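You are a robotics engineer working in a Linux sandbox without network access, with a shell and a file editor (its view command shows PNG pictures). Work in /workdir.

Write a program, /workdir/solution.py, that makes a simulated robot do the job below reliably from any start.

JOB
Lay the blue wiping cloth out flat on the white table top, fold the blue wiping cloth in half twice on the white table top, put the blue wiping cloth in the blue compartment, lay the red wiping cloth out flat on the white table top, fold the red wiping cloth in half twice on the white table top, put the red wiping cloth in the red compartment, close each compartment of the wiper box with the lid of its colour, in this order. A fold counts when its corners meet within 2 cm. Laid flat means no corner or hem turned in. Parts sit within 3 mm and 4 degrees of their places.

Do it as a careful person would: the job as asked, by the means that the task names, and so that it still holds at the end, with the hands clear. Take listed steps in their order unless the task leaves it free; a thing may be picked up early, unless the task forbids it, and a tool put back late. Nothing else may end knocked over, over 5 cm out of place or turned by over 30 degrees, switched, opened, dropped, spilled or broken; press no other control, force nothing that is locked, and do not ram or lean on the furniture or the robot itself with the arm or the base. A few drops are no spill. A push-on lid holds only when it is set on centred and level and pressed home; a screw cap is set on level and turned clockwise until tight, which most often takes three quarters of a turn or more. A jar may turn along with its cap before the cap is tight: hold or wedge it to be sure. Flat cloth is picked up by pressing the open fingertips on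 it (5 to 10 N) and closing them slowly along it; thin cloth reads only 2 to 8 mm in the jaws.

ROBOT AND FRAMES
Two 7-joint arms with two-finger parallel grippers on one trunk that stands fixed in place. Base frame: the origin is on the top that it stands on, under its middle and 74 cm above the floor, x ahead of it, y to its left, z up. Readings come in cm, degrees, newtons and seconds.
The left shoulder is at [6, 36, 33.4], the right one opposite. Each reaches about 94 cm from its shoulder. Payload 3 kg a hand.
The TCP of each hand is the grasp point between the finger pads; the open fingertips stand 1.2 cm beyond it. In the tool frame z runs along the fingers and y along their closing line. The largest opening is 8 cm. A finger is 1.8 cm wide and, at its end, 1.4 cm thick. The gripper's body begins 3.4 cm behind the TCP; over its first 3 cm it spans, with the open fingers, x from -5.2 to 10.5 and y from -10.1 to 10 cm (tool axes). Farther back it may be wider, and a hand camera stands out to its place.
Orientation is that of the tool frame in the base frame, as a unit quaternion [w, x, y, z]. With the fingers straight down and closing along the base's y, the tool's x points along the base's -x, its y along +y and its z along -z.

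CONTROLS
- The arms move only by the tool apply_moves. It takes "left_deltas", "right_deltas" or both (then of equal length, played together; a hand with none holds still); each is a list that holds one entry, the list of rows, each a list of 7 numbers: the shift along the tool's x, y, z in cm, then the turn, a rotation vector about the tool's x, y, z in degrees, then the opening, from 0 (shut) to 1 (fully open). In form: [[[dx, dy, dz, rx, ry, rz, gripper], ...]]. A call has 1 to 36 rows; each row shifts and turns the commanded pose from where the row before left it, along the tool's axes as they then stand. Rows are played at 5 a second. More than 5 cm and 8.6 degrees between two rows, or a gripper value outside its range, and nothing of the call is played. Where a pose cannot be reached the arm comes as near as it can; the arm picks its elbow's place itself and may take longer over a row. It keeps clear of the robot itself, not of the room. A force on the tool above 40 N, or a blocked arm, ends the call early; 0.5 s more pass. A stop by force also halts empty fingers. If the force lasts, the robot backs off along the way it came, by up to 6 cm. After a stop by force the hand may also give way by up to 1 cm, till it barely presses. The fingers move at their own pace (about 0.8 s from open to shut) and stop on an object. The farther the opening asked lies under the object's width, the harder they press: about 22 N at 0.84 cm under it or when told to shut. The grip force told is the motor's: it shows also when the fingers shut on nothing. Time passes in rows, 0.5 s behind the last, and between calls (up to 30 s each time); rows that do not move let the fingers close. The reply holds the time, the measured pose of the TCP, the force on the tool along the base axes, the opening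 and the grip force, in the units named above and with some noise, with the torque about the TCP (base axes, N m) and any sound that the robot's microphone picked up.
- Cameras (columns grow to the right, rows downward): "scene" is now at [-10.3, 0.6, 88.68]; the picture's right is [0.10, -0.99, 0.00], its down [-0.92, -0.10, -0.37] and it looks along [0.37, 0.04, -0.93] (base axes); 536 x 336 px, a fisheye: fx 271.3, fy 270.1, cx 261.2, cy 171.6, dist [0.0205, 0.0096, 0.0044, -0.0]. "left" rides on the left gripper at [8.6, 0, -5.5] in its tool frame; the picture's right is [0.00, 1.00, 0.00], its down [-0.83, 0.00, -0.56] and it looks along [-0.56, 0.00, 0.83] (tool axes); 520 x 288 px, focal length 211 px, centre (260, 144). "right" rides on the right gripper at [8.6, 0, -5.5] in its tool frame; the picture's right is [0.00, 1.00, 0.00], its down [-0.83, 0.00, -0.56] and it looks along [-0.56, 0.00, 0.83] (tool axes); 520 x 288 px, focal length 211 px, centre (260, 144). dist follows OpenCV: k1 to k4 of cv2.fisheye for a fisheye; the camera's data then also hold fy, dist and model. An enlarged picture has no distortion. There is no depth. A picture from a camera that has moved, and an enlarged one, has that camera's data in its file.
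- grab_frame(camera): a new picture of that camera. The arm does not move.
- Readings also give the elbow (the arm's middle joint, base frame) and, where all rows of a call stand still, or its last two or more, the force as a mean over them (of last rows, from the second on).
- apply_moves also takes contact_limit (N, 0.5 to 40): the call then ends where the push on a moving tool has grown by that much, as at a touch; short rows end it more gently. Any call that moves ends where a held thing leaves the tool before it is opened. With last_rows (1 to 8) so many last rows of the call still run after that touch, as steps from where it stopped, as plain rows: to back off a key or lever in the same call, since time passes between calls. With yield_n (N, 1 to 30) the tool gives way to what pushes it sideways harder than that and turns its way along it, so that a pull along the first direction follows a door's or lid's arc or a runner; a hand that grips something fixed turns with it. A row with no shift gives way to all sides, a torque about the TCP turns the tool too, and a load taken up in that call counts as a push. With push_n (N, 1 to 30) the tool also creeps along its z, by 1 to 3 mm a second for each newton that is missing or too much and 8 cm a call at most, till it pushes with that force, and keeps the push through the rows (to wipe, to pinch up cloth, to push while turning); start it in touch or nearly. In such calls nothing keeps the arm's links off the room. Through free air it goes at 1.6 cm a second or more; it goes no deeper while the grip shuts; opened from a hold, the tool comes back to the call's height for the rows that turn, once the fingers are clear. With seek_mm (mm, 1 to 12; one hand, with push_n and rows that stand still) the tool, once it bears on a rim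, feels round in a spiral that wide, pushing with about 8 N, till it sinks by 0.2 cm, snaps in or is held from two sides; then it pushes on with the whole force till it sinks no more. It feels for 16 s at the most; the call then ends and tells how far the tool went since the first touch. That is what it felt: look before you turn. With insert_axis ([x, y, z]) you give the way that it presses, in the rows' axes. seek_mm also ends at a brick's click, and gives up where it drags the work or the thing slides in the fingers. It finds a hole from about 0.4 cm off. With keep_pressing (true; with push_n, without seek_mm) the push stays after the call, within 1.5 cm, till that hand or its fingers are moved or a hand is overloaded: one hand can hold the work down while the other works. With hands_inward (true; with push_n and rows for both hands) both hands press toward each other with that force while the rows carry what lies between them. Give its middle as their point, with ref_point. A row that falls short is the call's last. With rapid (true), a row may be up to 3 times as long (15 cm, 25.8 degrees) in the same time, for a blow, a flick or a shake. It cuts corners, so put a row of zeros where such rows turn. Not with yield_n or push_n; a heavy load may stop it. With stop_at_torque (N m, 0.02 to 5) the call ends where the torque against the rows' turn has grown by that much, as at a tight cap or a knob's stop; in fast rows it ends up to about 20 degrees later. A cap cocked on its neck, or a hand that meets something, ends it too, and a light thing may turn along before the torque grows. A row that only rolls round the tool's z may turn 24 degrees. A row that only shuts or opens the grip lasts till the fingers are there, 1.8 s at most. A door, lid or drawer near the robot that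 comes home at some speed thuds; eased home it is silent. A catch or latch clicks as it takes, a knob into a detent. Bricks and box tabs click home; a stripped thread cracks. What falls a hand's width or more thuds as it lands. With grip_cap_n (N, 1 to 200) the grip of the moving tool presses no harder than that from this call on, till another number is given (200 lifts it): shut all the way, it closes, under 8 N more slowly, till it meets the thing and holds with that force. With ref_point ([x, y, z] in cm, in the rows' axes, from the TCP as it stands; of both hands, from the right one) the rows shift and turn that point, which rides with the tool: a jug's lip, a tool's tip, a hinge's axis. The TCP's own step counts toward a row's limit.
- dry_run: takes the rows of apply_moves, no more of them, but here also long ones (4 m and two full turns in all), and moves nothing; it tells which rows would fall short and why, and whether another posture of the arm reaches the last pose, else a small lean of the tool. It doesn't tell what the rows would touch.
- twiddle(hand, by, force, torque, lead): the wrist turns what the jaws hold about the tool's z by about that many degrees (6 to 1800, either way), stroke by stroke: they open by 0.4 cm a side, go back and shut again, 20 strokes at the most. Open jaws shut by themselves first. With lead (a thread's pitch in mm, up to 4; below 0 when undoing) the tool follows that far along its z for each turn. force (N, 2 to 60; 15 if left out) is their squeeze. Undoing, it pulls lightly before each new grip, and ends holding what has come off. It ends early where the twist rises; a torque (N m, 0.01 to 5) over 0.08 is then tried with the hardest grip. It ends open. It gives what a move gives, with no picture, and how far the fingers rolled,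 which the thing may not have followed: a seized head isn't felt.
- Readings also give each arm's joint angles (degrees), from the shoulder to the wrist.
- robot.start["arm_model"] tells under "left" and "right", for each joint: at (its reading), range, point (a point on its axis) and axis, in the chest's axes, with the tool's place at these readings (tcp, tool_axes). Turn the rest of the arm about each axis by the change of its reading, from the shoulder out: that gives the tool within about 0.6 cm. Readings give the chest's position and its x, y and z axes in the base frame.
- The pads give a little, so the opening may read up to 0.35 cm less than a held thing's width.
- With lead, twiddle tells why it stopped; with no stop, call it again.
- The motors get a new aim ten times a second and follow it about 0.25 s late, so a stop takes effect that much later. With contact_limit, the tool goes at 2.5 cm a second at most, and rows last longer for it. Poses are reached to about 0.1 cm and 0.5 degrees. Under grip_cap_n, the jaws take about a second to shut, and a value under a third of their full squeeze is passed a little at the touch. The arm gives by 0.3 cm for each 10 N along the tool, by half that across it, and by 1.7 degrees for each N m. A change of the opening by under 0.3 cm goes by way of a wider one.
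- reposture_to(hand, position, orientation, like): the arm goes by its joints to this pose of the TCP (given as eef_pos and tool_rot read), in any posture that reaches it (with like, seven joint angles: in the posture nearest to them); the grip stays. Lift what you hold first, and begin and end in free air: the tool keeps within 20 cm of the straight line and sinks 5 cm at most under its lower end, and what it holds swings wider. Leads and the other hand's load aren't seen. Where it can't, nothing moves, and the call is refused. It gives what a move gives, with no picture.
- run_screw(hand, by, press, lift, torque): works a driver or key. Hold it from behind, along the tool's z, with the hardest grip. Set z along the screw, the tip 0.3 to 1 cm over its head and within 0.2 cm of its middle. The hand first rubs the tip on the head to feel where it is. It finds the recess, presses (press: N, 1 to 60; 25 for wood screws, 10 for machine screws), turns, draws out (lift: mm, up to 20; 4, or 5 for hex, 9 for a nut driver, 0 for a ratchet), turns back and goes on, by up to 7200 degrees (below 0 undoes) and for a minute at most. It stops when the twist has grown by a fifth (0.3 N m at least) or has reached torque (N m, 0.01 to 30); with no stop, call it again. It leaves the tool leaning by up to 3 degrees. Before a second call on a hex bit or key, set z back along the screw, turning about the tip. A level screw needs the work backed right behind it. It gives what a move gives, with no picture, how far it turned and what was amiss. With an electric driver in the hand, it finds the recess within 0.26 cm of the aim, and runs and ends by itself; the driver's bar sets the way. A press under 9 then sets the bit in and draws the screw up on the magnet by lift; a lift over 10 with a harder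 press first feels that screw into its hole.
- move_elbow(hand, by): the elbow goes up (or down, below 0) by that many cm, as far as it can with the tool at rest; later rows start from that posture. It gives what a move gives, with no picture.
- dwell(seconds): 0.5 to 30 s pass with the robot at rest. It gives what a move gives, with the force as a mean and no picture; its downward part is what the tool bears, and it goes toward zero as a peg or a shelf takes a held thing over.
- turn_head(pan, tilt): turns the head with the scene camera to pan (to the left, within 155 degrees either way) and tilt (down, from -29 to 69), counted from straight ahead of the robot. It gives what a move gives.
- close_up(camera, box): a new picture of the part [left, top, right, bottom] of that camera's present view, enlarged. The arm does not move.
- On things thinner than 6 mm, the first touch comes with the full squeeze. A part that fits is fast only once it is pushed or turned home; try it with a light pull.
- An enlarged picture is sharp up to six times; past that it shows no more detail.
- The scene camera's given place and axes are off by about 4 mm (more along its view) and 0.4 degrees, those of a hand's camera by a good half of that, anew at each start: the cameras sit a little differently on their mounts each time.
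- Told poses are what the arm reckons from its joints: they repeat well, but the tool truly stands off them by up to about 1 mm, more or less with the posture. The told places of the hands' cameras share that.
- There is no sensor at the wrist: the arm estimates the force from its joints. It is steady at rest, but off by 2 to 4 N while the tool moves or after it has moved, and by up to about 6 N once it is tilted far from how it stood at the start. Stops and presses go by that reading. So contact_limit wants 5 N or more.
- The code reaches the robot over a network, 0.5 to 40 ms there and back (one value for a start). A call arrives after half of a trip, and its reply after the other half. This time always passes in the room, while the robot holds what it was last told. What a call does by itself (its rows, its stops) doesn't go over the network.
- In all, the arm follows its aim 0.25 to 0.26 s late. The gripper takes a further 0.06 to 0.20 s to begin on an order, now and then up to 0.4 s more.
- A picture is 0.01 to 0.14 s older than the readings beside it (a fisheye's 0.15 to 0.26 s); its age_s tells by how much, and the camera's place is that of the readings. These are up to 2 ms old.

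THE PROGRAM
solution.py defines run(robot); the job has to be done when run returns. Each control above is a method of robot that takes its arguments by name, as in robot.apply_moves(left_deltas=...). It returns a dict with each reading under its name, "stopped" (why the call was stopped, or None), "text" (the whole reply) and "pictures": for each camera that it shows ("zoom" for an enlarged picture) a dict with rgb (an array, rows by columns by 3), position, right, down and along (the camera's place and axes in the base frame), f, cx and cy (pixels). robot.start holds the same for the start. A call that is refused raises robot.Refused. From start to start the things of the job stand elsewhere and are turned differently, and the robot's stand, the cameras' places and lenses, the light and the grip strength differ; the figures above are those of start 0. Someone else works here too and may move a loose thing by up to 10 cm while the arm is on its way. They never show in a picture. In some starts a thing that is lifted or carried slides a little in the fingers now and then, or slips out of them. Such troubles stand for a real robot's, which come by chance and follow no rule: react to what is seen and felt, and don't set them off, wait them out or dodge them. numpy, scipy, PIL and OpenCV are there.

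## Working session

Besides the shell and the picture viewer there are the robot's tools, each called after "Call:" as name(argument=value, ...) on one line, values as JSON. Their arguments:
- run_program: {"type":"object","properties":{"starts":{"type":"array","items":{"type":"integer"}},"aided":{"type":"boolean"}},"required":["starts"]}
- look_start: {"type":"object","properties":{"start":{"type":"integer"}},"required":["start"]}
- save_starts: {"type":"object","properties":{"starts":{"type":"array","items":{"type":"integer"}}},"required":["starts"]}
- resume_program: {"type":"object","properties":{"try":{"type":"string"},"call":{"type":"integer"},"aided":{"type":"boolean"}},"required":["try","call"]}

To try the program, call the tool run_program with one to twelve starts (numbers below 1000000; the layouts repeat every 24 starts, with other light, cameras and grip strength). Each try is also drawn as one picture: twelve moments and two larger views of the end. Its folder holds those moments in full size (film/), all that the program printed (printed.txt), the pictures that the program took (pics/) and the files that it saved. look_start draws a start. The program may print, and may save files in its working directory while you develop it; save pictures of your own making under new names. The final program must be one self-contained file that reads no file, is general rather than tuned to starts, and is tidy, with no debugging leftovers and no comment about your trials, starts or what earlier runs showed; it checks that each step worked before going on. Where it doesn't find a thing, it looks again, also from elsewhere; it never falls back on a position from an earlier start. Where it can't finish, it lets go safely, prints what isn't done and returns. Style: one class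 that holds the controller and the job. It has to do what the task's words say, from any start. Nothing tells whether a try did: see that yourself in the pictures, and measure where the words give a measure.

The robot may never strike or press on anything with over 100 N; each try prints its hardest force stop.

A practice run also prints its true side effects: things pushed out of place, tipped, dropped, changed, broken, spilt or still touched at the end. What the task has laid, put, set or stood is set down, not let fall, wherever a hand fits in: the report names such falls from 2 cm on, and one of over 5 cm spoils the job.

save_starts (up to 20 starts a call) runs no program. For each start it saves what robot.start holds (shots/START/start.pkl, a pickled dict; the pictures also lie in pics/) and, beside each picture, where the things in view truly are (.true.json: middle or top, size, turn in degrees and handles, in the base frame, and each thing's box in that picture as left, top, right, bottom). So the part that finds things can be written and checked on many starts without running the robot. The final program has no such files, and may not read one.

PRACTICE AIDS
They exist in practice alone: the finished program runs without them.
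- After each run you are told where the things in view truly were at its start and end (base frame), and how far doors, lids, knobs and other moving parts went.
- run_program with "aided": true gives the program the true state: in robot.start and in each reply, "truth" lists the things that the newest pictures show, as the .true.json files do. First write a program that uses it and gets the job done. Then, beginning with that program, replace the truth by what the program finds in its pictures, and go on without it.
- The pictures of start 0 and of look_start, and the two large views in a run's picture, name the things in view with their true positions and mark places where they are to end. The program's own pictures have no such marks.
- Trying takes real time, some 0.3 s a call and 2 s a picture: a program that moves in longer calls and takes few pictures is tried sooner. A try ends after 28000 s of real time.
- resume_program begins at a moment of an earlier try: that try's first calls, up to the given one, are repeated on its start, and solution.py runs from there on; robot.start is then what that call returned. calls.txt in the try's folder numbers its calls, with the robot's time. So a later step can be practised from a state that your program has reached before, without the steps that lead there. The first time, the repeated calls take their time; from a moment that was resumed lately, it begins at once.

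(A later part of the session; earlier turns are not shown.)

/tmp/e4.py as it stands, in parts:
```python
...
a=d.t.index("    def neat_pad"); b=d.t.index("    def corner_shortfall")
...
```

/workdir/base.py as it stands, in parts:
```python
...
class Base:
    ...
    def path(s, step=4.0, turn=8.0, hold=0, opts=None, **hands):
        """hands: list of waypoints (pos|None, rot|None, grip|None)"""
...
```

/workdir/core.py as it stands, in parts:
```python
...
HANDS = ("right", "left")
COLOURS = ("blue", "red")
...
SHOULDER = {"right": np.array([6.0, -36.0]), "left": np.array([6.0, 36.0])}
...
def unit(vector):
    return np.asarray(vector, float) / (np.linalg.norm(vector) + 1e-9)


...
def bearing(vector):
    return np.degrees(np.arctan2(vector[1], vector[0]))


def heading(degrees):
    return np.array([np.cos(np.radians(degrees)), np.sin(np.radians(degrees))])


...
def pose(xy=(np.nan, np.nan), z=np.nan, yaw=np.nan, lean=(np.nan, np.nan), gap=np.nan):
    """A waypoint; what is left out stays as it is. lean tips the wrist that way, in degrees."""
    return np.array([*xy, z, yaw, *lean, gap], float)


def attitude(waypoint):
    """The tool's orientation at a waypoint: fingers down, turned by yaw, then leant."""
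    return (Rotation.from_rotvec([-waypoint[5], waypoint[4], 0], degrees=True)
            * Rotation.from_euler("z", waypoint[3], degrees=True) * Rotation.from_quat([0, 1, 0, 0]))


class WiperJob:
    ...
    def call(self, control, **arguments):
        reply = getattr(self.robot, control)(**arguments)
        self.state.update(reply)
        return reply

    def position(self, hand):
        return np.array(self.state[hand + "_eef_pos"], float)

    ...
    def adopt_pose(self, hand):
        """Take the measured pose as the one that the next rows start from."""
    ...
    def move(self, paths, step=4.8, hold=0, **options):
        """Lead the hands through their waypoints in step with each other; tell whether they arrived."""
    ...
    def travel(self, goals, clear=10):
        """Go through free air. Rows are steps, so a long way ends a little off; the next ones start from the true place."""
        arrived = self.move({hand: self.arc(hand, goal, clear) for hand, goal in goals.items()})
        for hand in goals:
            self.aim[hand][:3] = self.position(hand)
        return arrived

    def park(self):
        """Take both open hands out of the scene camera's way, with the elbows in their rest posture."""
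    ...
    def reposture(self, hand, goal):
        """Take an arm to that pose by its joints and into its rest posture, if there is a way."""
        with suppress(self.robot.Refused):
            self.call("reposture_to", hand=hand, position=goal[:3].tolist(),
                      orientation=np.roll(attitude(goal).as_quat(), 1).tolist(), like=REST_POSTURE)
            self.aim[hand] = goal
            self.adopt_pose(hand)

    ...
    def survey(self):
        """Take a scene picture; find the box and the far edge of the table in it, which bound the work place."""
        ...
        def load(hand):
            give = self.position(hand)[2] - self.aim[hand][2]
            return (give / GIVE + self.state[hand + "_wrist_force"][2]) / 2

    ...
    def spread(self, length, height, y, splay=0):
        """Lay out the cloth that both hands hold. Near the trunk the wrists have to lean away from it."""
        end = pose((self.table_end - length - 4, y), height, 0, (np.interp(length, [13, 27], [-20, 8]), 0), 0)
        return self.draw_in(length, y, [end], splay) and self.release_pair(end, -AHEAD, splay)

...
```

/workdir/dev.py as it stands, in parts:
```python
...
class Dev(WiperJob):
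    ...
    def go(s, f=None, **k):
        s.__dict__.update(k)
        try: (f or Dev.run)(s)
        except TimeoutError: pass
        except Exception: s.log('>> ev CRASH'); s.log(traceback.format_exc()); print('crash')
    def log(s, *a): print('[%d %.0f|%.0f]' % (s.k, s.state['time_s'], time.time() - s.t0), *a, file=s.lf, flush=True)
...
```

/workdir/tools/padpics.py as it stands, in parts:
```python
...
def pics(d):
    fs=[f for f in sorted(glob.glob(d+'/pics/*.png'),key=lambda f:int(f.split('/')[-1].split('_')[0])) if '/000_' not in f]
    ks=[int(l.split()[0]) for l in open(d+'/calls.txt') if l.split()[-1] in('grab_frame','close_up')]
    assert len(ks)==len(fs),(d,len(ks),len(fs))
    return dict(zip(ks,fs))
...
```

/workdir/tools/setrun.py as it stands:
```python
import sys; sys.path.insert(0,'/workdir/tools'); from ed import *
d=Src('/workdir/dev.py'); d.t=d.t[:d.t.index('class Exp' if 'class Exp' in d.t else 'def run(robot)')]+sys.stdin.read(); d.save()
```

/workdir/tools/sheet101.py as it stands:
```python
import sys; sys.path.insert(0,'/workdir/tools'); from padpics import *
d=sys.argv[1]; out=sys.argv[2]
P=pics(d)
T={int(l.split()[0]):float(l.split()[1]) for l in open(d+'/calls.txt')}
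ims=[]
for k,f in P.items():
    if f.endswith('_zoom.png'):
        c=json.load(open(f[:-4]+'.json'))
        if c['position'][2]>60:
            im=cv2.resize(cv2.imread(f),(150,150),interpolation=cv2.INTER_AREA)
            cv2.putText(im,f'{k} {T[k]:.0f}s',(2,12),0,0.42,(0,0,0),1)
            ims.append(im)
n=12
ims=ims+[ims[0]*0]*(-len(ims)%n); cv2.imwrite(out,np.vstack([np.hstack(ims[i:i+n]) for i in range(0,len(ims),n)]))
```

Call:
run_program(starts=[7201,7203,7205,7207,7209,7211,7213,7215,7217,7219,7221,7223])

```text
start 7201: the program ran to its end; ended at 689 s after 344 calls; force stops 1, the hardest at 40 N; side effects: none; picture: runs/107_start7201/film.png
truly, at the start (base frame, cm): blue wiping cloth middle [51.4, -15.1, 1.9], its own corners [[49.3, -16.6, 0.1], [44.0, -8.6, 3.9], [46.9, -15.2, 5.4], [61.8, -17.9, 0.1]], 24% lying open; white table top top [19.5, 11.0, 0.0], turned 90.0 degrees; blue compartment top [48.3, 39.0, 0.4], turned 90.0 degrees; red wiping cloth middle [23.0, -21.0, 1.5], its own corners [[28.2, -31.5, 0.1], [26.8, -21.5, 0.1], [27.2, -8.1, 0.1], [13.8, -19.2, 0.1]], 33% lying open; red compartment top [28.7, 39.0, 0.4], turned 90.0 degrees; blue lid middle [25.6, 62.5, 1.8], turned 88.0 degrees; red lid middle [50.5, 64.1, 1.8], turned 90.0 degrees; wiper box middle [38.5, 39.0, 2.5], turned 90.0 degrees
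truly, at the end (base frame, cm): white table top top [19.5, 11.0, 0.0], turned 90.0 degrees; red wiping cloth middle [27.9, 38.6, 0.8], its own corners [[21.0, 31.6, 0.8], [21.2, 31.7, 1.4], [21.3, 31.4, 1.3], [21.0, 31.4, 1.2]], 26% lying open; blue lid middle [48.3, 39.0, 6.1], turned 90.0 degrees; red lid middle [28.7, 39.0, 6.1], turned 90.0 degrees; wiper box middle [38.5, 39.0, 2.5], turned 90.0 degrees

start 7203: the program ran to its end; ended at 688 s after 333 calls; force stops 0; side effects: none; picture: runs/107_start7203/film.png
truly, at the start (base frame, cm): blue wiping cloth middle [48.5, -15.3, 1.8], its own corners [[47.1, -16.9, 0.1], [41.3, -9.3, 3.0], [44.9, -18.1, 5.2], [58.4, -21.1, 0.1]], 25% lying open; white table top top [19.5, 11.0, 0.0], turned 90.0 degrees; blue compartment top [48.3, 39.0, 0.4], turned 90.0 degrees; red wiping cloth middle [22.5, -16.7, 1.5], its own corners [[23.2, -27.4, 0.1], [26.2, -18.1, 0.1], [31.3, -6.5, 0.1], [14.7, -11.4, 0.1]], 32% lying open; red compartment top [28.7, 39.0, 0.4], turned 90.0 degrees; blue lid middle [14.7, 65.6, 1.8], turned 129.0 degrees; red lid middle [48.7, 61.6, 1.8], turned 94.0 degrees
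truly, at the end (base frame, cm): white table top top [19.5, 11.0, 0.0], turned 90.0 degrees; red wiping cloth middle [28.8, 38.0, 0.8], its own corners [[22.3, 31.0, 0.7], [21.9, 31.1, 0.7], [21.9, 31.1, 1.6], [21.6, 30.8, 1.2]], 26% lying open; blue lid middle [48.4, 39.0, 6.1], turned 90.0 degrees; red lid middle [28.8, 38.9, 6.1], turned 90.0 degrees; wiper box middle [38.5, 39.0, 2.5], turned 90.0 degrees

start 7205: the program ran to its end; ended at 852 s after 628 calls; force stops 1, the hardest at 40 N; side effects: none; picture: runs/107_start7205/film.png
truly, at the start (base frame, cm): blue wiping cloth middle [50.5, -17.9, 1.8], its own corners [[48.8, -20.2, 0.1], [44.2, -11.9, 3.0], [48.5, -23.0, 1.6], [57.5, -23.9, 0.1]], 25% lying open; white table top top [19.5, 11.0, 0.0], turned 90.0 degrees; blue compartment top [48.3, 39.0, 0.4], turned 90.0 degrees; red wiping cloth middle [19.1, -20.8, 1.6], its own corners [[22.1, -32.5, 0.4], [21.9, -22.6, 0.1], [26.1, -8.3, 0.1], [9.3, -20.6, 0.1]], 32% lying open; red compartment top [28.7, 39.0, 0.4], turned 90.0 degrees; blue lid middle [17.1, 61.6, 1.8], turned 88.0 degrees; red lid middle [49.9, 61.5, 1.8], turned -95.0 degrees
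truly, at the end (base frame, cm): blue wiping cloth middle [39.4, -0.6, 0.2], its own corners [[55.0, 13.3, 0.1], [50.2, -14.6, 2.2], [24.0, -12.4, 0.3], [25.6, 14.5, 1.0]], 96% lying open; white table top top [19.5, 11.0, 0.0], turned 90.0 degrees; blue compartment top [48.3, 39.0, 0.4], turned 90.0 degrees; red wiping cloth middle [46.6, -45.4, 2.3], its own corners [[53.9, -51.6, 0.2], [51.6, -40.8, 0.4], [50.7, -52.1, 3.6], [42.7, -43.8, 0.7]], 21% lying open; red compartment top [28.7, 39.0, 0.4], turned 90.0 degrees; blue lid middle [17.1, 61.6, 1.8], turned 88.0 degrees; red lid middle [49.9, 61.5, 1.8], turned -95.0 degrees; wiper box middle [38.5, 39.0, 2.5], turned 90.0 degrees
Not done: flatten, fold and put away the blue cloth
Not done: flatten, fold and put away the red cloth
Not done: close the blue compartment
Not done: close the red compartment
Not done: see that the blue lid still sits

start 7207: the program ran to its end; ended at 999 s after 473 calls; force stops 0; side effects: none; picture: runs/107_start7207/film.png
truly, at the start (base frame, cm): blue wiping cloth middle [48.4, -18.8, 1.7], its own corners [[48.5, -18.3, 0.1], [43.3, -11.8, 2.5], [46.1, -21.9, 3.9], [55.1, -26.7, 0.1]], 23% lying open; white table top top [19.5, 11.0, 0.0], turned 90.0 degrees; blue compartment top [48.3, 39.0, 0.4], turned 90.0 degrees; red wiping cloth middle [25.3, -14.1, 1.6], its own corners [[24.2, -23.5, 0.1], [27.6, -15.6, 0.1], [33.2, -4.1, 1.4], [15.5, -16.0, 0.3]], 24% lying open; red compartment top [28.7, 39.0, 0.4], turned 90.0 degrees; blue lid middle [17.5, 63.5, 1.8], turned -13.0 degrees; red lid middle [49.3, 62.2, 1.8], turned 87.0 degrees
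truly, at the end (base frame, cm): white table top top [19.5, 11.0, 0.0], turned 90.0 degrees; red wiping cloth middle [28.9, 38.5, 0.8], its own corners [[22.1, 31.3, 0.6], [22.2, 31.2, 0.8], [22.0, 31.6, 1.1], [22.1, 31.7, 0.5]], 25% lying open; blue lid middle [48.4, 39.0, 6.1], turned -90.0 degrees; red lid middle [28.8, 39.0, 6.1], turned 90.0 degrees; wiper box middle [38.5, 39.0, 2.5], turned 90.0 degrees

start 7209: the program ran to its end; ended at 1186 s after 573 calls; force stops 3, the hardest at 40 N; side effects: none; picture: runs/107_start7209/film.png
truly, at the start (base frame, cm): blue wiping cloth middle [50.2, -26.1, 1.7], its own corners [[49.1, -26.0, 0.1], [43.7, -20.5, 2.9], [46.5, -29.9, 2.8], [58.8, -31.2, 0.1]], 26% lying open; white table top top [19.5, 11.0, 0.0], turned 90.0 degrees; blue compartment top [48.3, 39.0, 0.4], turned 90.0 degrees; red wiping cloth middle [21.7, -18.7, 1.4], its own corners [[21.9, -28.8, 0.1], [24.4, -20.3, 0.1], [27.8, -5.5, 0.1], [11.5, -22.4, 0.1]], 33% lying open; red compartment top [28.7, 39.0, 0.4], turned 90.0 degrees; blue lid middle [18.3, 61.2, 1.8], turned 174.0 degrees; red lid middle [42.7, 61.8, 1.8], turned 80.0 degrees
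truly, at the end (base frame, cm): white table top top [19.5, 11.0, 0.0], turned 90.0 degrees; red wiping cloth middle [28.1, 38.1, 0.9], its own corners [[21.3, 30.9, 0.5], [21.4, 30.8, 0.6], [21.2, 31.0, 0.7], [21.5, 31.3, 1.9]], 26% lying open; blue lid middle [48.3, 38.9, 6.1], turned 90.0 degrees; red lid middle [28.6, 39.0, 6.1], turned 90.0 degrees; wiper box middle [38.5, 39.0, 2.5], turned 90.0 degrees

start 7211: the program ran to its end; ended at 778 s after 369 calls; force stops 2, the hardest at 40 N; side effects: none; picture: runs/107_start7211/film.png
truly, at the start (base frame, cm): blue wiping cloth middle [50.4, -24.6, 1.9], its own corners [[49.1, -24.5, 0.1], [44.8, -18.0, 3.4], [50.8, -26.9, 2.5], [59.5, -29.7, 0.1]], 27% lying open; white table top top [19.5, 11.0, 0.0], turned 90.0 degrees; blue compartment top [48.3, 39.0, 0.4], turned 90.0 degrees; red wiping cloth middle [20.3, -21.5, 1.7], its own corners [[17.7, -31.0, 0.1], [22.4, -22.8, 0.1], [28.7, -10.1, 0.2], [12.5, -25.1, 0.1]], 29% lying open; red compartment top [28.7, 39.0, 0.4], turned 90.0 degrees; blue lid middle [23.4, 62.2, 1.8], turned -101.0 degrees; red lid middle [47.6, 62.0, 1.8], turned 0.0 degrees
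truly, at the end (base frame, cm): white table top top [19.5, 11.0, 0.0], turned 90.0 degrees; red wiping cloth middle [28.4, 38.4, 0.9], its own corners [[21.2, 31.0, 1.1], [21.3, 32.0, 0.6], [21.2, 32.1, 0.5], [21.3, 31.9, 1.3]], 25% lying open; blue lid middle [48.3, 39.0, 6.1], turned -90.0 degrees; red lid middle [28.7, 39.0, 6.1], turned -90.0 degrees; wiper box middle [38.5, 39.0, 2.5], turned 90.0 degrees

start 7213: the program ran to its end; ended at 666 s after 334 calls; force stops 0; side effects: none; picture: runs/107_start7213/film.png
truly, at the start (base frame, cm): blue wiping cloth middle [47.7, -24.1, 1.7], its own corners [[47.6, -23.2, 0.1], [46.0, -10.6, 0.1], [43.1, -27.4, 3.8], [55.3, -31.1, 0.1]], 30% lying open; white table top top [19.5, 11.0, 0.0], turned 90.0 degrees; blue compartment top [48.3, 39.0, 0.4], turned 90.0 degrees; red wiping cloth middle [20.7, -20.1, 1.5], its own corners [[23.1, -30.2, 0.1], [23.3, -20.9, 0.1], [26.1, -8.3, 0.4], [10.8, -25.2, 0.1]], 31% lying open; red compartment top [28.7, 39.0, 0.4], turned 90.0 degrees; blue lid middle [21.9, 66.2, 1.8], turned 110.0 degrees; red lid middle [47.4, 64.4, 1.8], turned 88.0 degrees
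truly, at the end (base frame, cm): white table top top [19.5, 11.0, 0.0], turned 90.0 degrees; red wiping cloth middle [28.4, 38.7, 0.9], its own corners [[21.9, 31.3, 0.5], [22.9, 33.1, 1.0], [21.8, 31.2, 1.4], [22.1, 31.3, 0.7]], 26% lying open; blue lid middle [48.3, 39.1, 6.1], turned 90.0 degrees; red lid middle [28.7, 39.0, 6.1], turned 90.0 degrees; wiper box middle [38.5, 39.0, 2.5], turned 90.0 degrees

start 7215: the program ran to its end; ended at 622 s after 322 calls; force stops 2, the hardest at 40 N; side effects: none; picture: runs/107_start7215/film.png
truly, at the start (base frame, cm): blue wiping cloth middle [50.4, -26.0, 1.8], its own corners [[49.8, -25.9, 0.8], [48.8, -14.9, 0.1], [46.7, -29.1, 4.4], [59.2, -32.5, 0.1]], 27% lying open; white table top top [19.5, 11.0, 0.0], turned 90.0 degrees; blue compartment top [48.3, 39.0, 0.4], turned 90.0 degrees; red wiping cloth middle [25.0, -18.4, 1.7], its own corners [[29.1, -29.2, 0.1], [27.3, -19.0, 0.1], [30.4, -5.9, 0.3], [13.1, -22.2, 0.1]], 30% lying open; red compartment top [28.7, 39.0, 0.4], turned 90.0 degrees; blue lid middle [25.4, 62.7, 1.8], turned 0.0 degrees; red lid middle [48.9, 63.7, 1.8], turned 97.0 degrees; wiper box middle [38.5, 39.0, 2.5], turned 90.0 degrees
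truly, at the end (base frame, cm): white table top top [19.5, 11.0, 0.0], turned 90.0 degrees; red wiping cloth middle [28.3, 38.5, 0.9], its own corners [[21.4, 31.2, 1.4], [21.4, 31.9, 1.6], [20.8, 31.9, 0.5], [21.1, 32.1, 0.7]], 26% lying open; blue lid middle [48.4, 38.9, 6.1], turned -90.0 degrees; red lid middle [28.7, 39.0, 6.1], turned 90.0 degrees; wiper box middle [38.5, 39.0, 2.5], turned 90.0 degrees

start 7217: the program ran to its end; ended at 684 s after 332 calls; force stops 0; side effects: none; picture: runs/107_start7217/film.png
truly, at the start (base frame, cm): blue wiping cloth middle [46.6, -15.6, 1.8], its own corners [[46.0, -15.1, 0.1], [43.8, -6.3, 4.0], [46.2, -19.3, 0.4], [55.6, -21.7, 0.1]], 25% lying open; white table top top [19.5, 11.0, 0.0], turned 90.0 degrees; blue compartment top [48.3, 39.0, 0.4], turned 90.0 degrees; red wiping cloth middle [18.0, -19.9, 1.4], its own corners [[19.1, -30.3, 0.1], [21.9, -21.3, 0.1], [24.2, -7.1, 0.1], [5.4, -20.5, 0.1]], 35% lying open; red compartment top [28.7, 39.0, 0.4], turned 90.0 degrees; blue lid middle [25.1, 63.9, 1.8], turned 89.0 degrees; red lid middle [48.6, 61.1, 1.8], turned 90.0 degrees
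truly, at the end (base frame, cm): white table top top [19.5, 11.0, 0.0], turned 90.0 degrees; red wiping cloth middle [28.6, 38.9, 0.8], its own corners [[22.1, 31.2, 0.8], [21.6, 32.0, 0.7], [21.4, 32.2, 0.5], [22.3, 31.6, 1.3]], 26% lying open; blue lid middle [48.3, 39.0, 6.1], turned 90.0 degrees; red lid middle [28.7, 39.0, 6.1], turned 90.0 degrees; wiper box middle [38.5, 39.0, 2.5], turned 90.0 degrees

start 7219: the program ran to its end; ended at 718 s after 353 calls; force stops 1, the hardest at 40 N; side effects: none; picture: runs/107_start7219/film.png
truly, at the start (base frame, cm): blue wiping cloth middle [48.2, -29.1, 1.9], its own corners [[46.6, -31.8, 0.1], [41.9, -24.1, 3.0], [44.2, -33.9, 3.4], [55.3, -35.4, 0.1]], 22% lying open; white table top top [19.5, 11.0, 0.0], turned 90.0 degrees; blue compartment top [48.3, 39.0, 0.4], turned 90.0 degrees; red wiping cloth middle [23.2, -23.4, 1.4], its own corners [[20.8, -34.8, 0.1], [25.2, -25.7, 0.1], [33.1, -14.4, 0.1], [11.6, -23.1, 0.1]], 33% lying open; red compartment top [28.7, 39.0, 0.4], turned 90.0 degrees; blue lid middle [18.1, 62.4, 1.8], turned 21.0 degrees; red lid middle [45.5, 63.0, 1.8], turned 95.0 degrees
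truly, at the end (base frame, cm): white table top top [19.5, 11.0, 0.0], turned 90.0 degrees; red wiping cloth middle [28.5, 37.5, 0.9], its own corners [[22.0, 30.1, 0.6], [22.0, 30.2, 0.8], [21.8, 30.1, 1.0], [21.9, 30.4, 0.5]], 26% lying open; blue lid middle [48.4, 39.0, 6.1], turned -90.0 degrees; red lid middle [28.7, 38.9, 6.1], turned 90.0 degrees; wiper box middle [38.5, 39.0, 2.5], turned 90.0 degrees

start 7221: the program ran to its end; ended at 1172 s after 572 calls; force stops 0; side effects: none; picture: runs/107_start7221/film.png
truly, at the start (base frame, cm): blue wiping cloth middle [48.2, -20.1, 1.7], its own corners [[45.9, -23.1, 0.1], [44.4, -8.0, 0.1], [43.6, -23.4, 4.8], [56.4, -27.0, 0.1]], 28% lying open; white table top top [19.5, 11.0, 0.0], turned 90.0 degrees; blue compartment top [48.3, 39.0, 0.4], turned 90.0 degrees; red wiping cloth middle [26.5, -19.0, 1.6], its own corners [[25.1, -28.3, 0.1], [28.5, -20.7, 0.1], [35.6, -11.6, 1.8], [16.8, -21.3, 0.4]], 25% lying open; red compartment top [28.7, 39.0, 0.4], turned 90.0 degrees; blue lid middle [18.7, 60.3, 1.8], turned -177.0 degrees; red lid middle [47.9, 62.3, 1.8], turned 180.0 degrees
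truly, at the end (base frame, cm): white table top top [19.5, 11.0, 0.0], turned 90.0 degrees; red wiping cloth middle [28.4, 38.6, 0.8], its own corners [[21.6, 31.4, 1.3], [21.9, 31.5, 0.5], [21.7, 31.2, 0.6], [21.8, 31.3, 1.1]], 26% lying open; blue lid middle [48.3, 39.0, 6.1], turned 90.0 degrees; red lid middle [28.6, 38.9, 6.1], turned 90.0 degrees; wiper box middle [38.5, 39.0, 2.5], turned 90.0 degrees

start 7223: the program ran to its end; ended at 609 s after 294 calls; force stops 0; side effects: none; picture: runs/107_start7223/film.png
truly, at the start (base frame, cm): blue wiping cloth middle [49.4, -27.1, 1.6], its own corners [[48.4, -27.1, 0.1], [41.2, -21.5, 2.7], [49.1, -31.0, 1.8], [59.8, -29.7, 0.1]], 28% lying open; white table top top [19.5, 11.0, 0.0], turned 90.0 degrees; blue compartment top [48.3, 39.0, 0.4], turned 90.0 degrees; red wiping cloth middle [21.3, -19.3, 1.4], its own corners [[23.8, -28.1, 0.1], [25.4, -20.0, 0.1], [26.5, -5.7, 0.7], [11.4, -17.9, 0.1]], 35% lying open; red compartment top [28.7, 39.0, 0.4], turned 90.0 degrees; blue lid middle [22.3, 62.6, 1.8], turned -103.0 degrees; red lid middle [45.6, 61.1, 1.8], turned 93.0 degrees; wiper box middle [38.5, 39.0, 2.5], turned 90.0 degrees
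truly, at the end (base frame, cm): white table top top [19.5, 11.0, 0.0], turned 90.0 degrees; red wiping cloth middle [28.1, 38.7, 0.9], its own corners [[21.1, 31.1, 1.1], [21.4, 31.7, 1.8], [20.6, 32.3, 0.5], [21.0, 32.3, 0.7]], 26% lying open; blue lid middle [48.3, 39.0, 6.1], turned -90.0 degrees; red lid middle [28.7, 38.9, 6.1], turned 90.0 degrees; wiper box middle [38.5, 39.0, 2.5], turned 90.0 degrees
```

```bash
cd /workdir; python3 tools/sheet101.py runs/107_start7205 view/a.png; python3 tools/sheet101.py runs/107_start7213 view/b.png; python3 tools/pad101.py runs/107_start7213 | sed 's/np.float64//; s/array//'; python3 -c "
import cv2,numpy as np
cv2.imwrite('view/a.png',np.vstack([cv2.imread('view/%s.png'%k) for k in 'abs']))"; awk '$1>100 && $1<260' runs/107_start7205/calls.txt | awk '{printf "%s:%s:%s ", $1,$2, substr($4,1,3)}'
```

```text
runs/107_start7213 [-0.07  0.29  0.06] 62.0
   111 blue max [6.96 7.34] min [-7.45 -7.18] gap (([-0.23, -0.33,  0.97]), (1.05))
   126 blue max [6.97 7.27] min [-7.34 -7.13] gap (([-0.28, -0.44,  0.99]), (1.12))
   248 red max [6.85 7.39] min [-7.65 -7.4 ] gap (([ 0.39, -0.13,  0.97]), (1.06))
   264 red max [6.76 7.3 ] min [-7.66 -7.41] gap (([ 0.37, -0.43,  1.  ]), (1.15))
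101:217.8:gra 102:217.9:clo 103:221.9:app 104:222.0:gra 105:222.0:gra 106:224.1:app 107:225.7:app 108:226.6:app 109:227.3:app 110:235.3:app 111:236.2:app 112:240.9:app 113:246.1:app 114:247.8:app 115:249.3:app 116:253.3:app 117:256.0:rep 118:259.3:rep 119:259.4:gra 120:259.4:clo 121:262.8:app 122:262.8:gra 123:262.8:gra 124:264.1:app 125:265.3:app 126:266.0:app 127:266.7:app 128:269.8:app 129:270.5:app 130:273.6:app 131:278.7:app 132:280.5:app 133:282.8:app 134:287.5:app 135:289.5:rep 136:291.4:rep 137:291.5:gra 138:291.5:clo 139:293.9:app 140:293.9:gra 141:298.2:app 142:298.2:gra 143:298.3:gra 144:300.4:app 145:302.1:app 146:302.8:app 147:306.0:app 148:306.7:app 149:309.8:app 150:317.0:app 151:318.7:app 152:320.6:app 153:325.8:app 154:327.9:rep 155:329.9:rep 156:330.0:gra 157:330.0:clo 158:334.0:app 159:334.0:gra 160:336.5:app 161:341.7:app 162:345.8:app 163:345.8:gra 164:347.5:app 165:349.3:app 166:350.8:app 167:354.5:app 168:354.6:gra 169:354.6:clo 170:359.1:app 171:359.2:gra 172:359.2:clo 173:362.1:app 174:362.2:gra 175:362.2:clo 176:366.5:app 177:370.4:app 178:371.9:app 179:373.0:app 180:381.1:app 181:382.4:app 182:389.0:app 183:393.9:app 184:394.0:gra 185:394.0:clo 186:399.1:app 187:401.2:app 188:402.3:app 189:403.1:app 190:403.8:app 191:406.8:app 192:407.6:app 193:411.2:app 194:416.4:app 195:418.1:app 196:419.9:app 197:423.9:app 198:426.9:rep 199:428.5:rep 200:428.5:gra 201:428.6:clo 202:432.5:app 203:433.9:app 204:435.0:app 205:435.7:app 206:436.4:app 207:439.4:app 208:440.1:app 209:445.5:app 210:450.4:app 211:450.4:gra 212:450.5:clo 213:455.0:app 214:456.3:app 215:457.5:app 216:458.2:app 217:466.3:app 218:467.5:app 219:471.1:app 220:476.2:app 221:478.4:app 222:480.8:app 223:485.5:app 224:487.3:rep 225:487.3:gra 226:487.4:clo 227:492.2:app 228:492.2:gra 229:492.2:gra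 230:494.5:app 231:495.7:app 232:496.4:app 233:504.5:app 234:505.7:app 235:509.5:app 236:514.7:app 237:516.4:app 238:518.7:app 239:523.5:app 240:525.9:rep 241:528.9:rep 242:528.9:gra 243:529.0:clo 244:533.9:app 245:533.9:gra 246:534.0:gra 247:536.3:app 248:537.4:app 249:538.1:app 250:546.0:app 251:547.2:app 252:551.6:app 253:557.5:app 254:559.3:app 255:561.6:app 256:565.1:app 257:567.1:rep 258:569.8:rep 259:569.8:gra 
```

View /workdir/view/a.png

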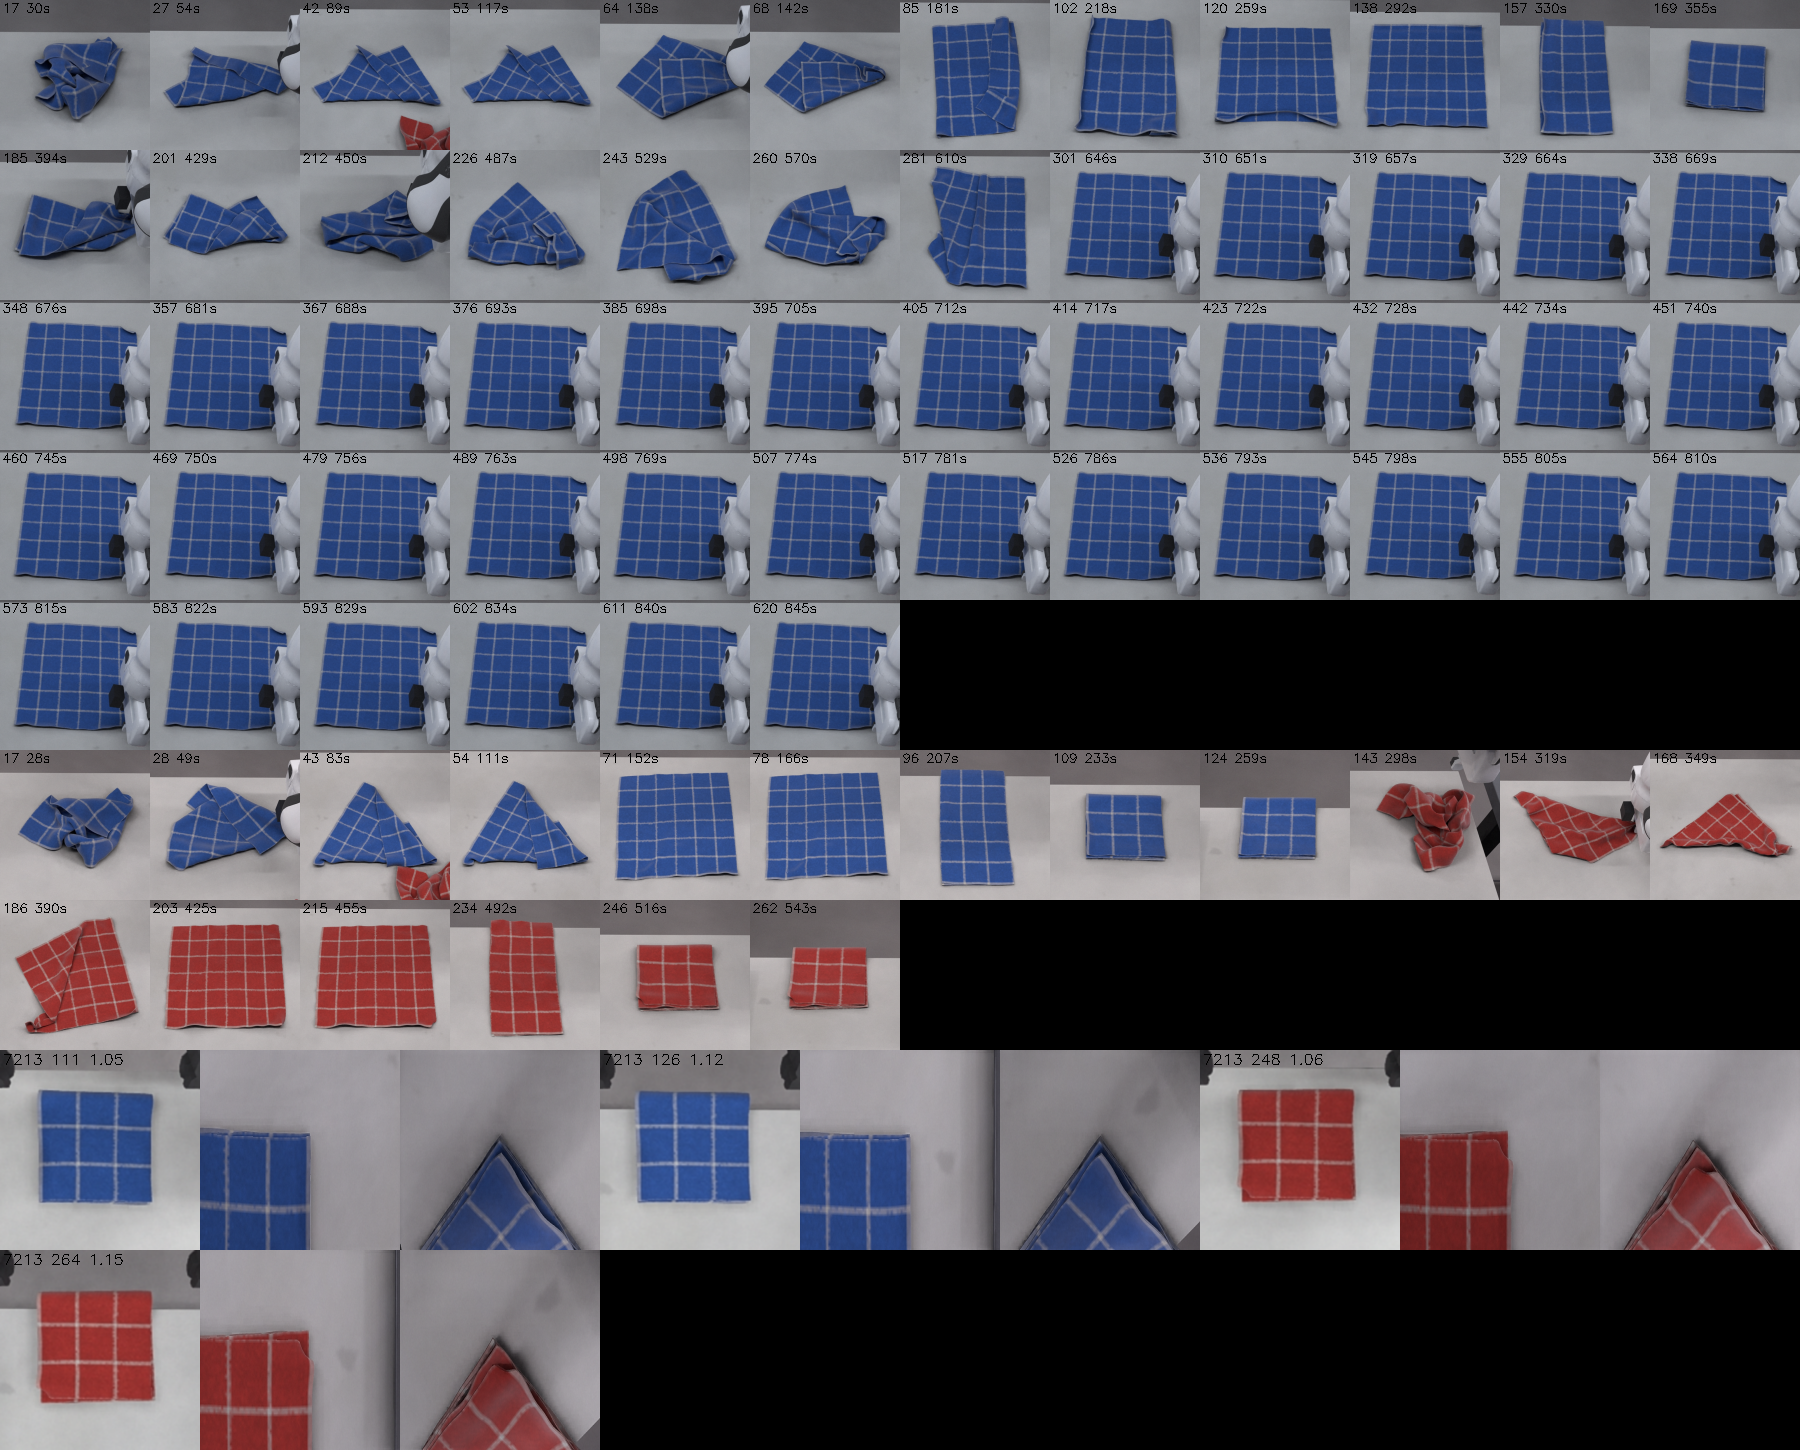

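```bash
cd /workdir && awk '$1>278 && $1<322' runs/107_start7205/calls.txt | awk '{printf "%s:%s:%s ", $1,$2, substr($4,1,3)}'; python3 - <<'E'
import sys; sys.path.insert(0,'/workdir/tools'); from padpics import *
P=pics('runs/107_start7205'); print()
for k in P:
  if k>281 and P[k].endswith(('left.png','right.png')):
    c=load(P[k]); A=np.array([c[k] for k in('right','down','along')]); print(k,(c['position']+np.array([0,8.6*0.83-5.5*0.56,8.6*0.56+5.5*0.83])@A).round(1), 'yaw',bearing(-np.array([0,-.83,-.56])@A).round(),'toolz',(np.array([0,-.56,.83])@A).round(2))
ims=[cv2.resize(cv2.imread(P[k])[20:320,220:520],(500,500),interpolation=cv2.INTER_CUBIC) for k in (300,619)]
f=cv2.imread('runs/107_start7205/film.png')[600:1000,640:]
cv2.imwrite('view/a.png',np.hstack(ims+[cv2.resize(f,(800,500))]))
E
python3 - <<'E'
import glob,json
n=0
for f in sorted(glob.glob('/workdir/runs/09[49]*/log.txt')+glob.glob('/workdir/runs/100*/log.txt')):
    L=[l for l in open(f) if ' app r' in l]
    q=[json.loads(l.split(' q ')[1]) for l in L]
    i=max(range(len(q)),key=lambda i:abs(q[i][4]))
    if abs(q[i][4])>105 and n<3:
        n+=1; print(f); print(''.join(l.split(' F ')[0]+l.split(' w')[1] for l in L[max(0,i-2):i+11]))
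E
```

```text
279:610.2:rep 280:610.2:gra 281:610.2:clo 282:615.0:app 283:615.0:gra 284:615.1:gra 285:617.1:app 286:618.3:app 287:619.0:app 288:622.3:app 289:623.0:app 290:627.8:app 291:632.9:app 292:634.6:app 293:635.6:app 294:636.3:app 295:637.5:app 296:638.2:app 297:640.1:app 298:644.0:app 299:646.1:rep 300:646.1:gra 301:646.2:clo 302:646.9:app 303:647.7:app 304:648.4:app 305:649.1:app 306:649.8:app 307:650.6:app 308:651.3:app 309:651.3:gra 310:651.4:clo 311:652.1:app 312:652.9:app 313:653.6:app 314:654.3:app 315:655.0:app 316:655.8:app 317:656.5:app 318:656.5:gra 319:656.6:clo 320:657.3:app 321:658.1:app 
283 [30.3 -7.8 10.1] yaw -2.0 toolz [ 0.24 -0.01 -0.97]
284 [51.6 -8.5  9.9] yaw 178.0 toolz [-0.24  0.01 -0.97]
/workdir/runs/094_start4010/log.txt
[237 507|1468] app r [31.04,-10.81,2.2] 4.01 q [-32,41,60,154,-107,39,118]
[238 508|1470] app r [31.13,-10.8,1.5] 4.01 q [-32,44,60,154,-108,41,118]
[239 509|1472] app r [31.13,-10.79,1.48] 4.01 q [-32,44,60,154,-109,41,119]
[240 519|1510] app r [31.13,-10.78,1.48] 0.24 q [-32,44,60,154,-109,42,119]
[241 519|1513] app r [31.11,-10.88,2.93] 0.24 q [-35,42,63,155,-106,40,117]
[242 523|1532] app r [65.82,-9.05,30.64] 0.24 q [-45,56,87,106,-59,63,-32]
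[243 528|1562] app r [30.99,-8.88,2.44] 0.24 q [-45,60,62,151,-90,37,5]
[244 530|1569] app r [24.99,-8.79,2.15] 3.23 q [-44,60,60,156,-93,36,11]
[245 532|1572] app r [38.95,-8.71,10.51] 3.23 q [-54,61,78,144,-65,50,-15]
[246 536|1576] app r [52.9,-44.0,17.02] 3.94 q [-96,56,88,136,-67,65,-56]
[251 545|1587] app r [61.19,-20.04,15.11] 8.01 q [1,20,15,122,-8,39,-113]
[253 549|1591] app r [41.55,-13.31,10.18] 3.81 q [16,7,16,152,-5,21,-54]
[256 550|1594] app r [41.36,-13.08,2.21] 3.81 q [22,22,7,149,-16,9,-44]

/workdir/runs/094_start4011/log.txt
[175 354|973] app r [53.06,-43.91,17.08] 4.02 q [-58,5,48,142,-6,35,-95]
[179 361|982] app r [31.79,-15.99,10.0] 4.02 q [26,1,30,167,79,-4,-65]
[182 363|988] app r [32.12,-15.84,2.19] 4.02 q [64,22,-15,149,141,4,-130]
[183 365|993] app r [32.19,-15.81,1.5] 4.05 q [64,23,-15,148,141,5,-130]
[184 366|996] app r [32.22,-15.76,1.52] 4.02 q [64,23,-14,148,141,5,-130]
[185 367|999] app r [32.16,-15.77,1.62] 4.02 q [62,22,-13,149,138,5,-128]
[186 368|1003] app r [32.21,-15.85,1.46] 4.03 q [62,23,-13,149,139,6,-128]
[187 369|1005] app r [32.22,-15.86,1.47] 4.03 q [62,23,-13,149,139,6,-128]
[188 369|1007] app r [32.19,-15.87,1.46] 4.03 q [62,23,-13,149,139,6,-128]
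[189 373|1017] app r [32.25,-15.76,1.52] 0.22 q [63,23,-14,148,140,6,-128]
[190 373|1021] app r [32.26,-15.8,2.75] 0.19 q [62,20,-13,149,137,4,-127]
[191 378|1038] app r [65.85,-7.2,30.59] 0.19 q [14,14,11,109,9,42,-72]
[192 383|1077] app r [30.93,-7.22,2.4] 0.19 q [-1,27,39,159,-0,-3,-55]

/workdir/runs/094_start4012/log.txt
[194 388|1039] app r [32.35,-12.74,1.74] 3.97 q [61,23,-10,146,140,4,-137]
[195 388|1041] app r [32.34,-12.73,1.72] 3.94 q [61,23,-10,146,140,4,-137]
[196 392|1054] app r [32.36,-12.71,1.72] 0.26 q [62,23,-11,146,141,4,-138]
[197 393|1056] app r [32.37,-12.75,3.18] 0.26 q [61,20,-9,146,138,2,-136]
[198 397|1087] app r [66.03,-7.3,30.34] 0.26 q [15,15,10,108,11,42,-76]
[199 403|1121] app r [30.89,-7.26,2.45] 0.26 q [-2,27,40,159,4,-2,-62]
[200 405|1130] app r [24.9,-7.24,2.18] 3.17 q [-2,28,45,164,4,-5,-58]
[201 406|1135] app r [38.99,-7.17,10.35] 3.17 q [-28,20,61,148,3,24,-65]
[202 410|1139] app r [53.07,-43.92,16.98] 3.94 q [-54,5,44,141,-6,35,-95]
[207 420|1154] app r [50.69,-10.22,9.98] 3.94 q [8,18,20,139,14,17,-71]
[210 421|1158] app r [50.65,-10.26,2.17] 3.94 q [10,31,18,136,11,8,-72]
[211 422|1162] app r [50.59,-10.18,1.68] 3.97 q [11,32,18,135,11,7,-72]
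[212 423|1164] app r [50.58,-10.17,1.67] 3.94 q [11,32,18,136,11,7,-71]
```

View /workdir/view/a.png

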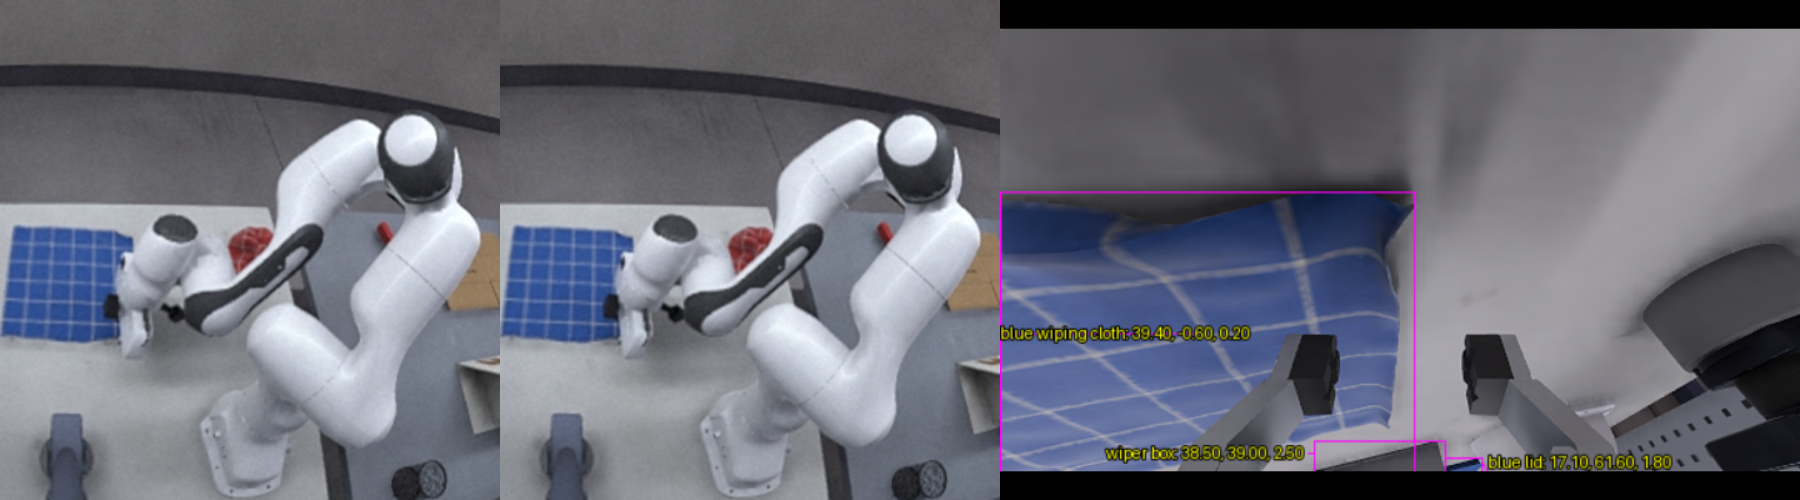

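```bash
cd /workdir && python3 tools/setrun.py <<'E'
class Exp(Dev):
    def a(s):
        s.survey()
        for like in ([-45, 60, 62, 151, -90, 37, 5],):
            g = pose((42, -9), 14, 90, (0, -14), 3.2)
            s.call('reposture_to', hand='right', position=g[:3].tolist(), orientation=np.roll(attitude(g).as_quat(), 1).tolist(), like=[-60, 65, 85, 144, -75, 50, -15])
            s.aim['right'] = g; s.adopt_pose('right')
            s.move({'right': [pose((48, -9), 5, lean=(-20, -14)), pose((31, -9), 2.4, lean=(8, -14))]}, step=2.5)
            s.move({'right': [pose((25, -9), 2.1, lean=(0, -14))]}, step=1.3)
            s.move({'right': [pose((26, -9), 7.4), pose((39, -9), 10.4)]})
            s.log('>> park'); s.park()
            if s.position('right')[1] > -30:
                s.log('>> old way')
                free = SHOULDER['right'] + 50 * unit(s.aim['right'][:2] - SHOULDER['right'])
                s.move({'right': [pose(free, 17, lean=(0, 0))]}); s.park()
def run(robot):
    Exp(robot).go(Exp.a)
E
```

```text
(no output)
```

Call:
resume_program(try="107_start7219", call=2)

```text
start 7219: the program ran to its end; ended at 23 s after 7 calls; force stops 0; side effects: none; picture: runs/108_start7219/film.png
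truly, at the start (base frame, cm): blue wiping cloth middle [48.2, -29.1, 1.9], its own corners [[46.6, -31.8, 0.1], [41.9, -24.1, 3.0], [44.2, -33.9, 3.4], [55.3, -35.4, 0.1]], 22% lying open; white table top top [19.5, 11.0, 0.0], turned 90.0 degrees; blue compartment top [48.3, 39.0, 0.4], turned 90.0 degrees; red wiping cloth middle [23.2, -23.4, 1.4], its own corners [[20.8, -34.8, 0.1], [25.2, -25.7, 0.1], [33.1, -14.4, 0.1], [11.6, -23.1, 0.1]], 33% lying open; red compartment top [28.7, 39.0, 0.4], turned 90.0 degrees; blue lid middle [18.1, 62.4, 1.8], turned 21.0 degrees; red lid middle [45.5, 63.0, 1.8], turned 95.0 degrees
truly, at the end (base frame, cm): blue wiping cloth middle [48.2, -29.1, 1.9], its own corners [[46.6, -31.8, 0.1], [41.9, -24.1, 3.0], [44.2, -33.9, 3.4], [55.3, -35.4, 0.1]], 22% lying open; white table top top [19.5, 11.0, 0.0], turned 90.0 degrees; blue compartment top [48.3, 39.0, 0.4], turned 90.0 degrees; red wiping cloth middle [23.2, -23.4, 1.4], its own corners [[20.8, -34.8, 0.1], [25.2, -25.7, 0.1], [33.1, -14.4, 0.1], [11.6, -23.1, 0.1]], 33% lying open; red compartment top [28.7, 39.0, 0.4], turned 90.0 degrees; blue lid middle [18.1, 62.4, 1.8], turned 21.0 degrees; red lid middle [45.5, 63.0, 1.8], turned 95.0 degrees; wiper box middle [38.5, 39.0, 2.5], turned 90.0 degrees
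```

```bash
cd /workdir; cat runs/108*/log.txt | cut -c1-220; grep -h -B3 -A5 "near the robot's body" runs/09*/log.txt runs/100*/log.txt | cut -c1-200
```

```text
[1 5|1] > survey 27.533333 61.75
[2 10|5] rep r [42.0,-9.0,14.03] F [0.0,-1.0,0.0] w 4.0 q [-59,60,83,146,-74,48,-10]
[3 13|8] app r [30.95,-9.04,2.38] F [-0.0,-0.0,-0.0] w 3.2 q [-48,64,62,151,-92,39,4]
[4 14|12] app r [24.97,-9.07,2.15] F [0.0,-0.0,-1.0] w 3.2 q [-46,62,62,159,-114,41,26]
[5 16|15] app r [39.03,-9.05,10.39] F [-1.0,-1.0,0.0] w 3.2 q [-55,52,76,149,-76,37,-7]
[5 16|15] >> park
[6 19|19] app r [52.94,-44.03,16.98] F [-1.0,0.0,-1.0] w 4.01 q [-96,51,87,136,-63,61,-58]
[6 19|19] app l [46.93,62.06,16.98] F [3.0,1.0,2.0] w 3.98 q [-45,5,13,140,-2,35,-121]
[7 23|24] rep r [52.99,-44.04,17.01] F [-0.0,-0.0,-2.0] w 4.01 q [-12,3,2,142,0,35,-100]
[315 658|1676] >> pinch True r [30,-12,11] w0.22 l [48,-9,-169] w0.22
[316 660|1681] app r [32.21,-13.03,8.73] F [-2.0,-2.0,-1.0] w 0.22 q [-21,7,48,162,-76,7,80]
[316 660|1681] app l [49.29,-6.27,8.79] F [-1.0,1.0,-1.0] w 0.22 q [14,36,30,112,-13,41,-108]
[316 660|1681] >> STOP stopped in row 3 (right hand): the arm was blocked (arm near the robot's body); the comman
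[317 664|1695] app r [33.34,-12.95,35.96] F [0.0,0.0,0.0] w 0.22 q [67,-45,-28,153,-14,62,29]
[317 664|1695] app l [50.44,-6.25,35.96] F [-1.0,1.0,-1.0] w 0.22 q [3,8,40,109,3,58,-116]
[318 668|1708] app r [33.42,-6.97,4.95] F [0.0,-1.0,-1.0] w 0.22 q [85,19,-29,150,76,15,-39]
[318 668|1708] app l [50.32,-0.03,4.85] F [-2.0,1.0,-1.0] w 0.22 q [11,34,24,126,-14,17,-114]
[319 670|1714] app r [33.37,-6.9,10.0] F [2.0,0.0,1.0] w 5.96 q [92,6,-39,157,48,14,-16]
```

```bash
cd /workdir && python3 tools/setrun.py <<'E'
class Exp(Dev):
    def holding(s, hands): return True
    def a(s):
        s.survey(); s.table_end = 62
        for c, x in zip(COLOURS, (48.3, 28.7)): s.seats[c].middle = np.array([x, 39.])
        for h in HANDS: s.reposture(h, s.aim[h].copy())
        s.travel({'right': pose((30.3, -7.8), 10, -2, -14 * heading(-2), 0), 'left': pose((51.6, -8.5), 10, -182, -14 * heading(-182), 0)})
        s.move({h: [pose(z=4.2), pose(z=2.2)] for h in HANDS}, step=3, hold=10)
        s.spread(27, 2.4, s.lane + 3.5, 14)
        s.log('>> park'); s.park()
        if s.position('right')[1] > -30:
            s.log('>> old way')
            free = SHOULDER['right'] + 50 * unit(s.aim['right'][:2] - SHOULDER['right'])
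            s.move({'right': [pose(free, 17, lean=(0, 0))]}); s.park()
def run(robot):
    Exp(robot).go(Exp.a)
E
```

```text
(no output)
```

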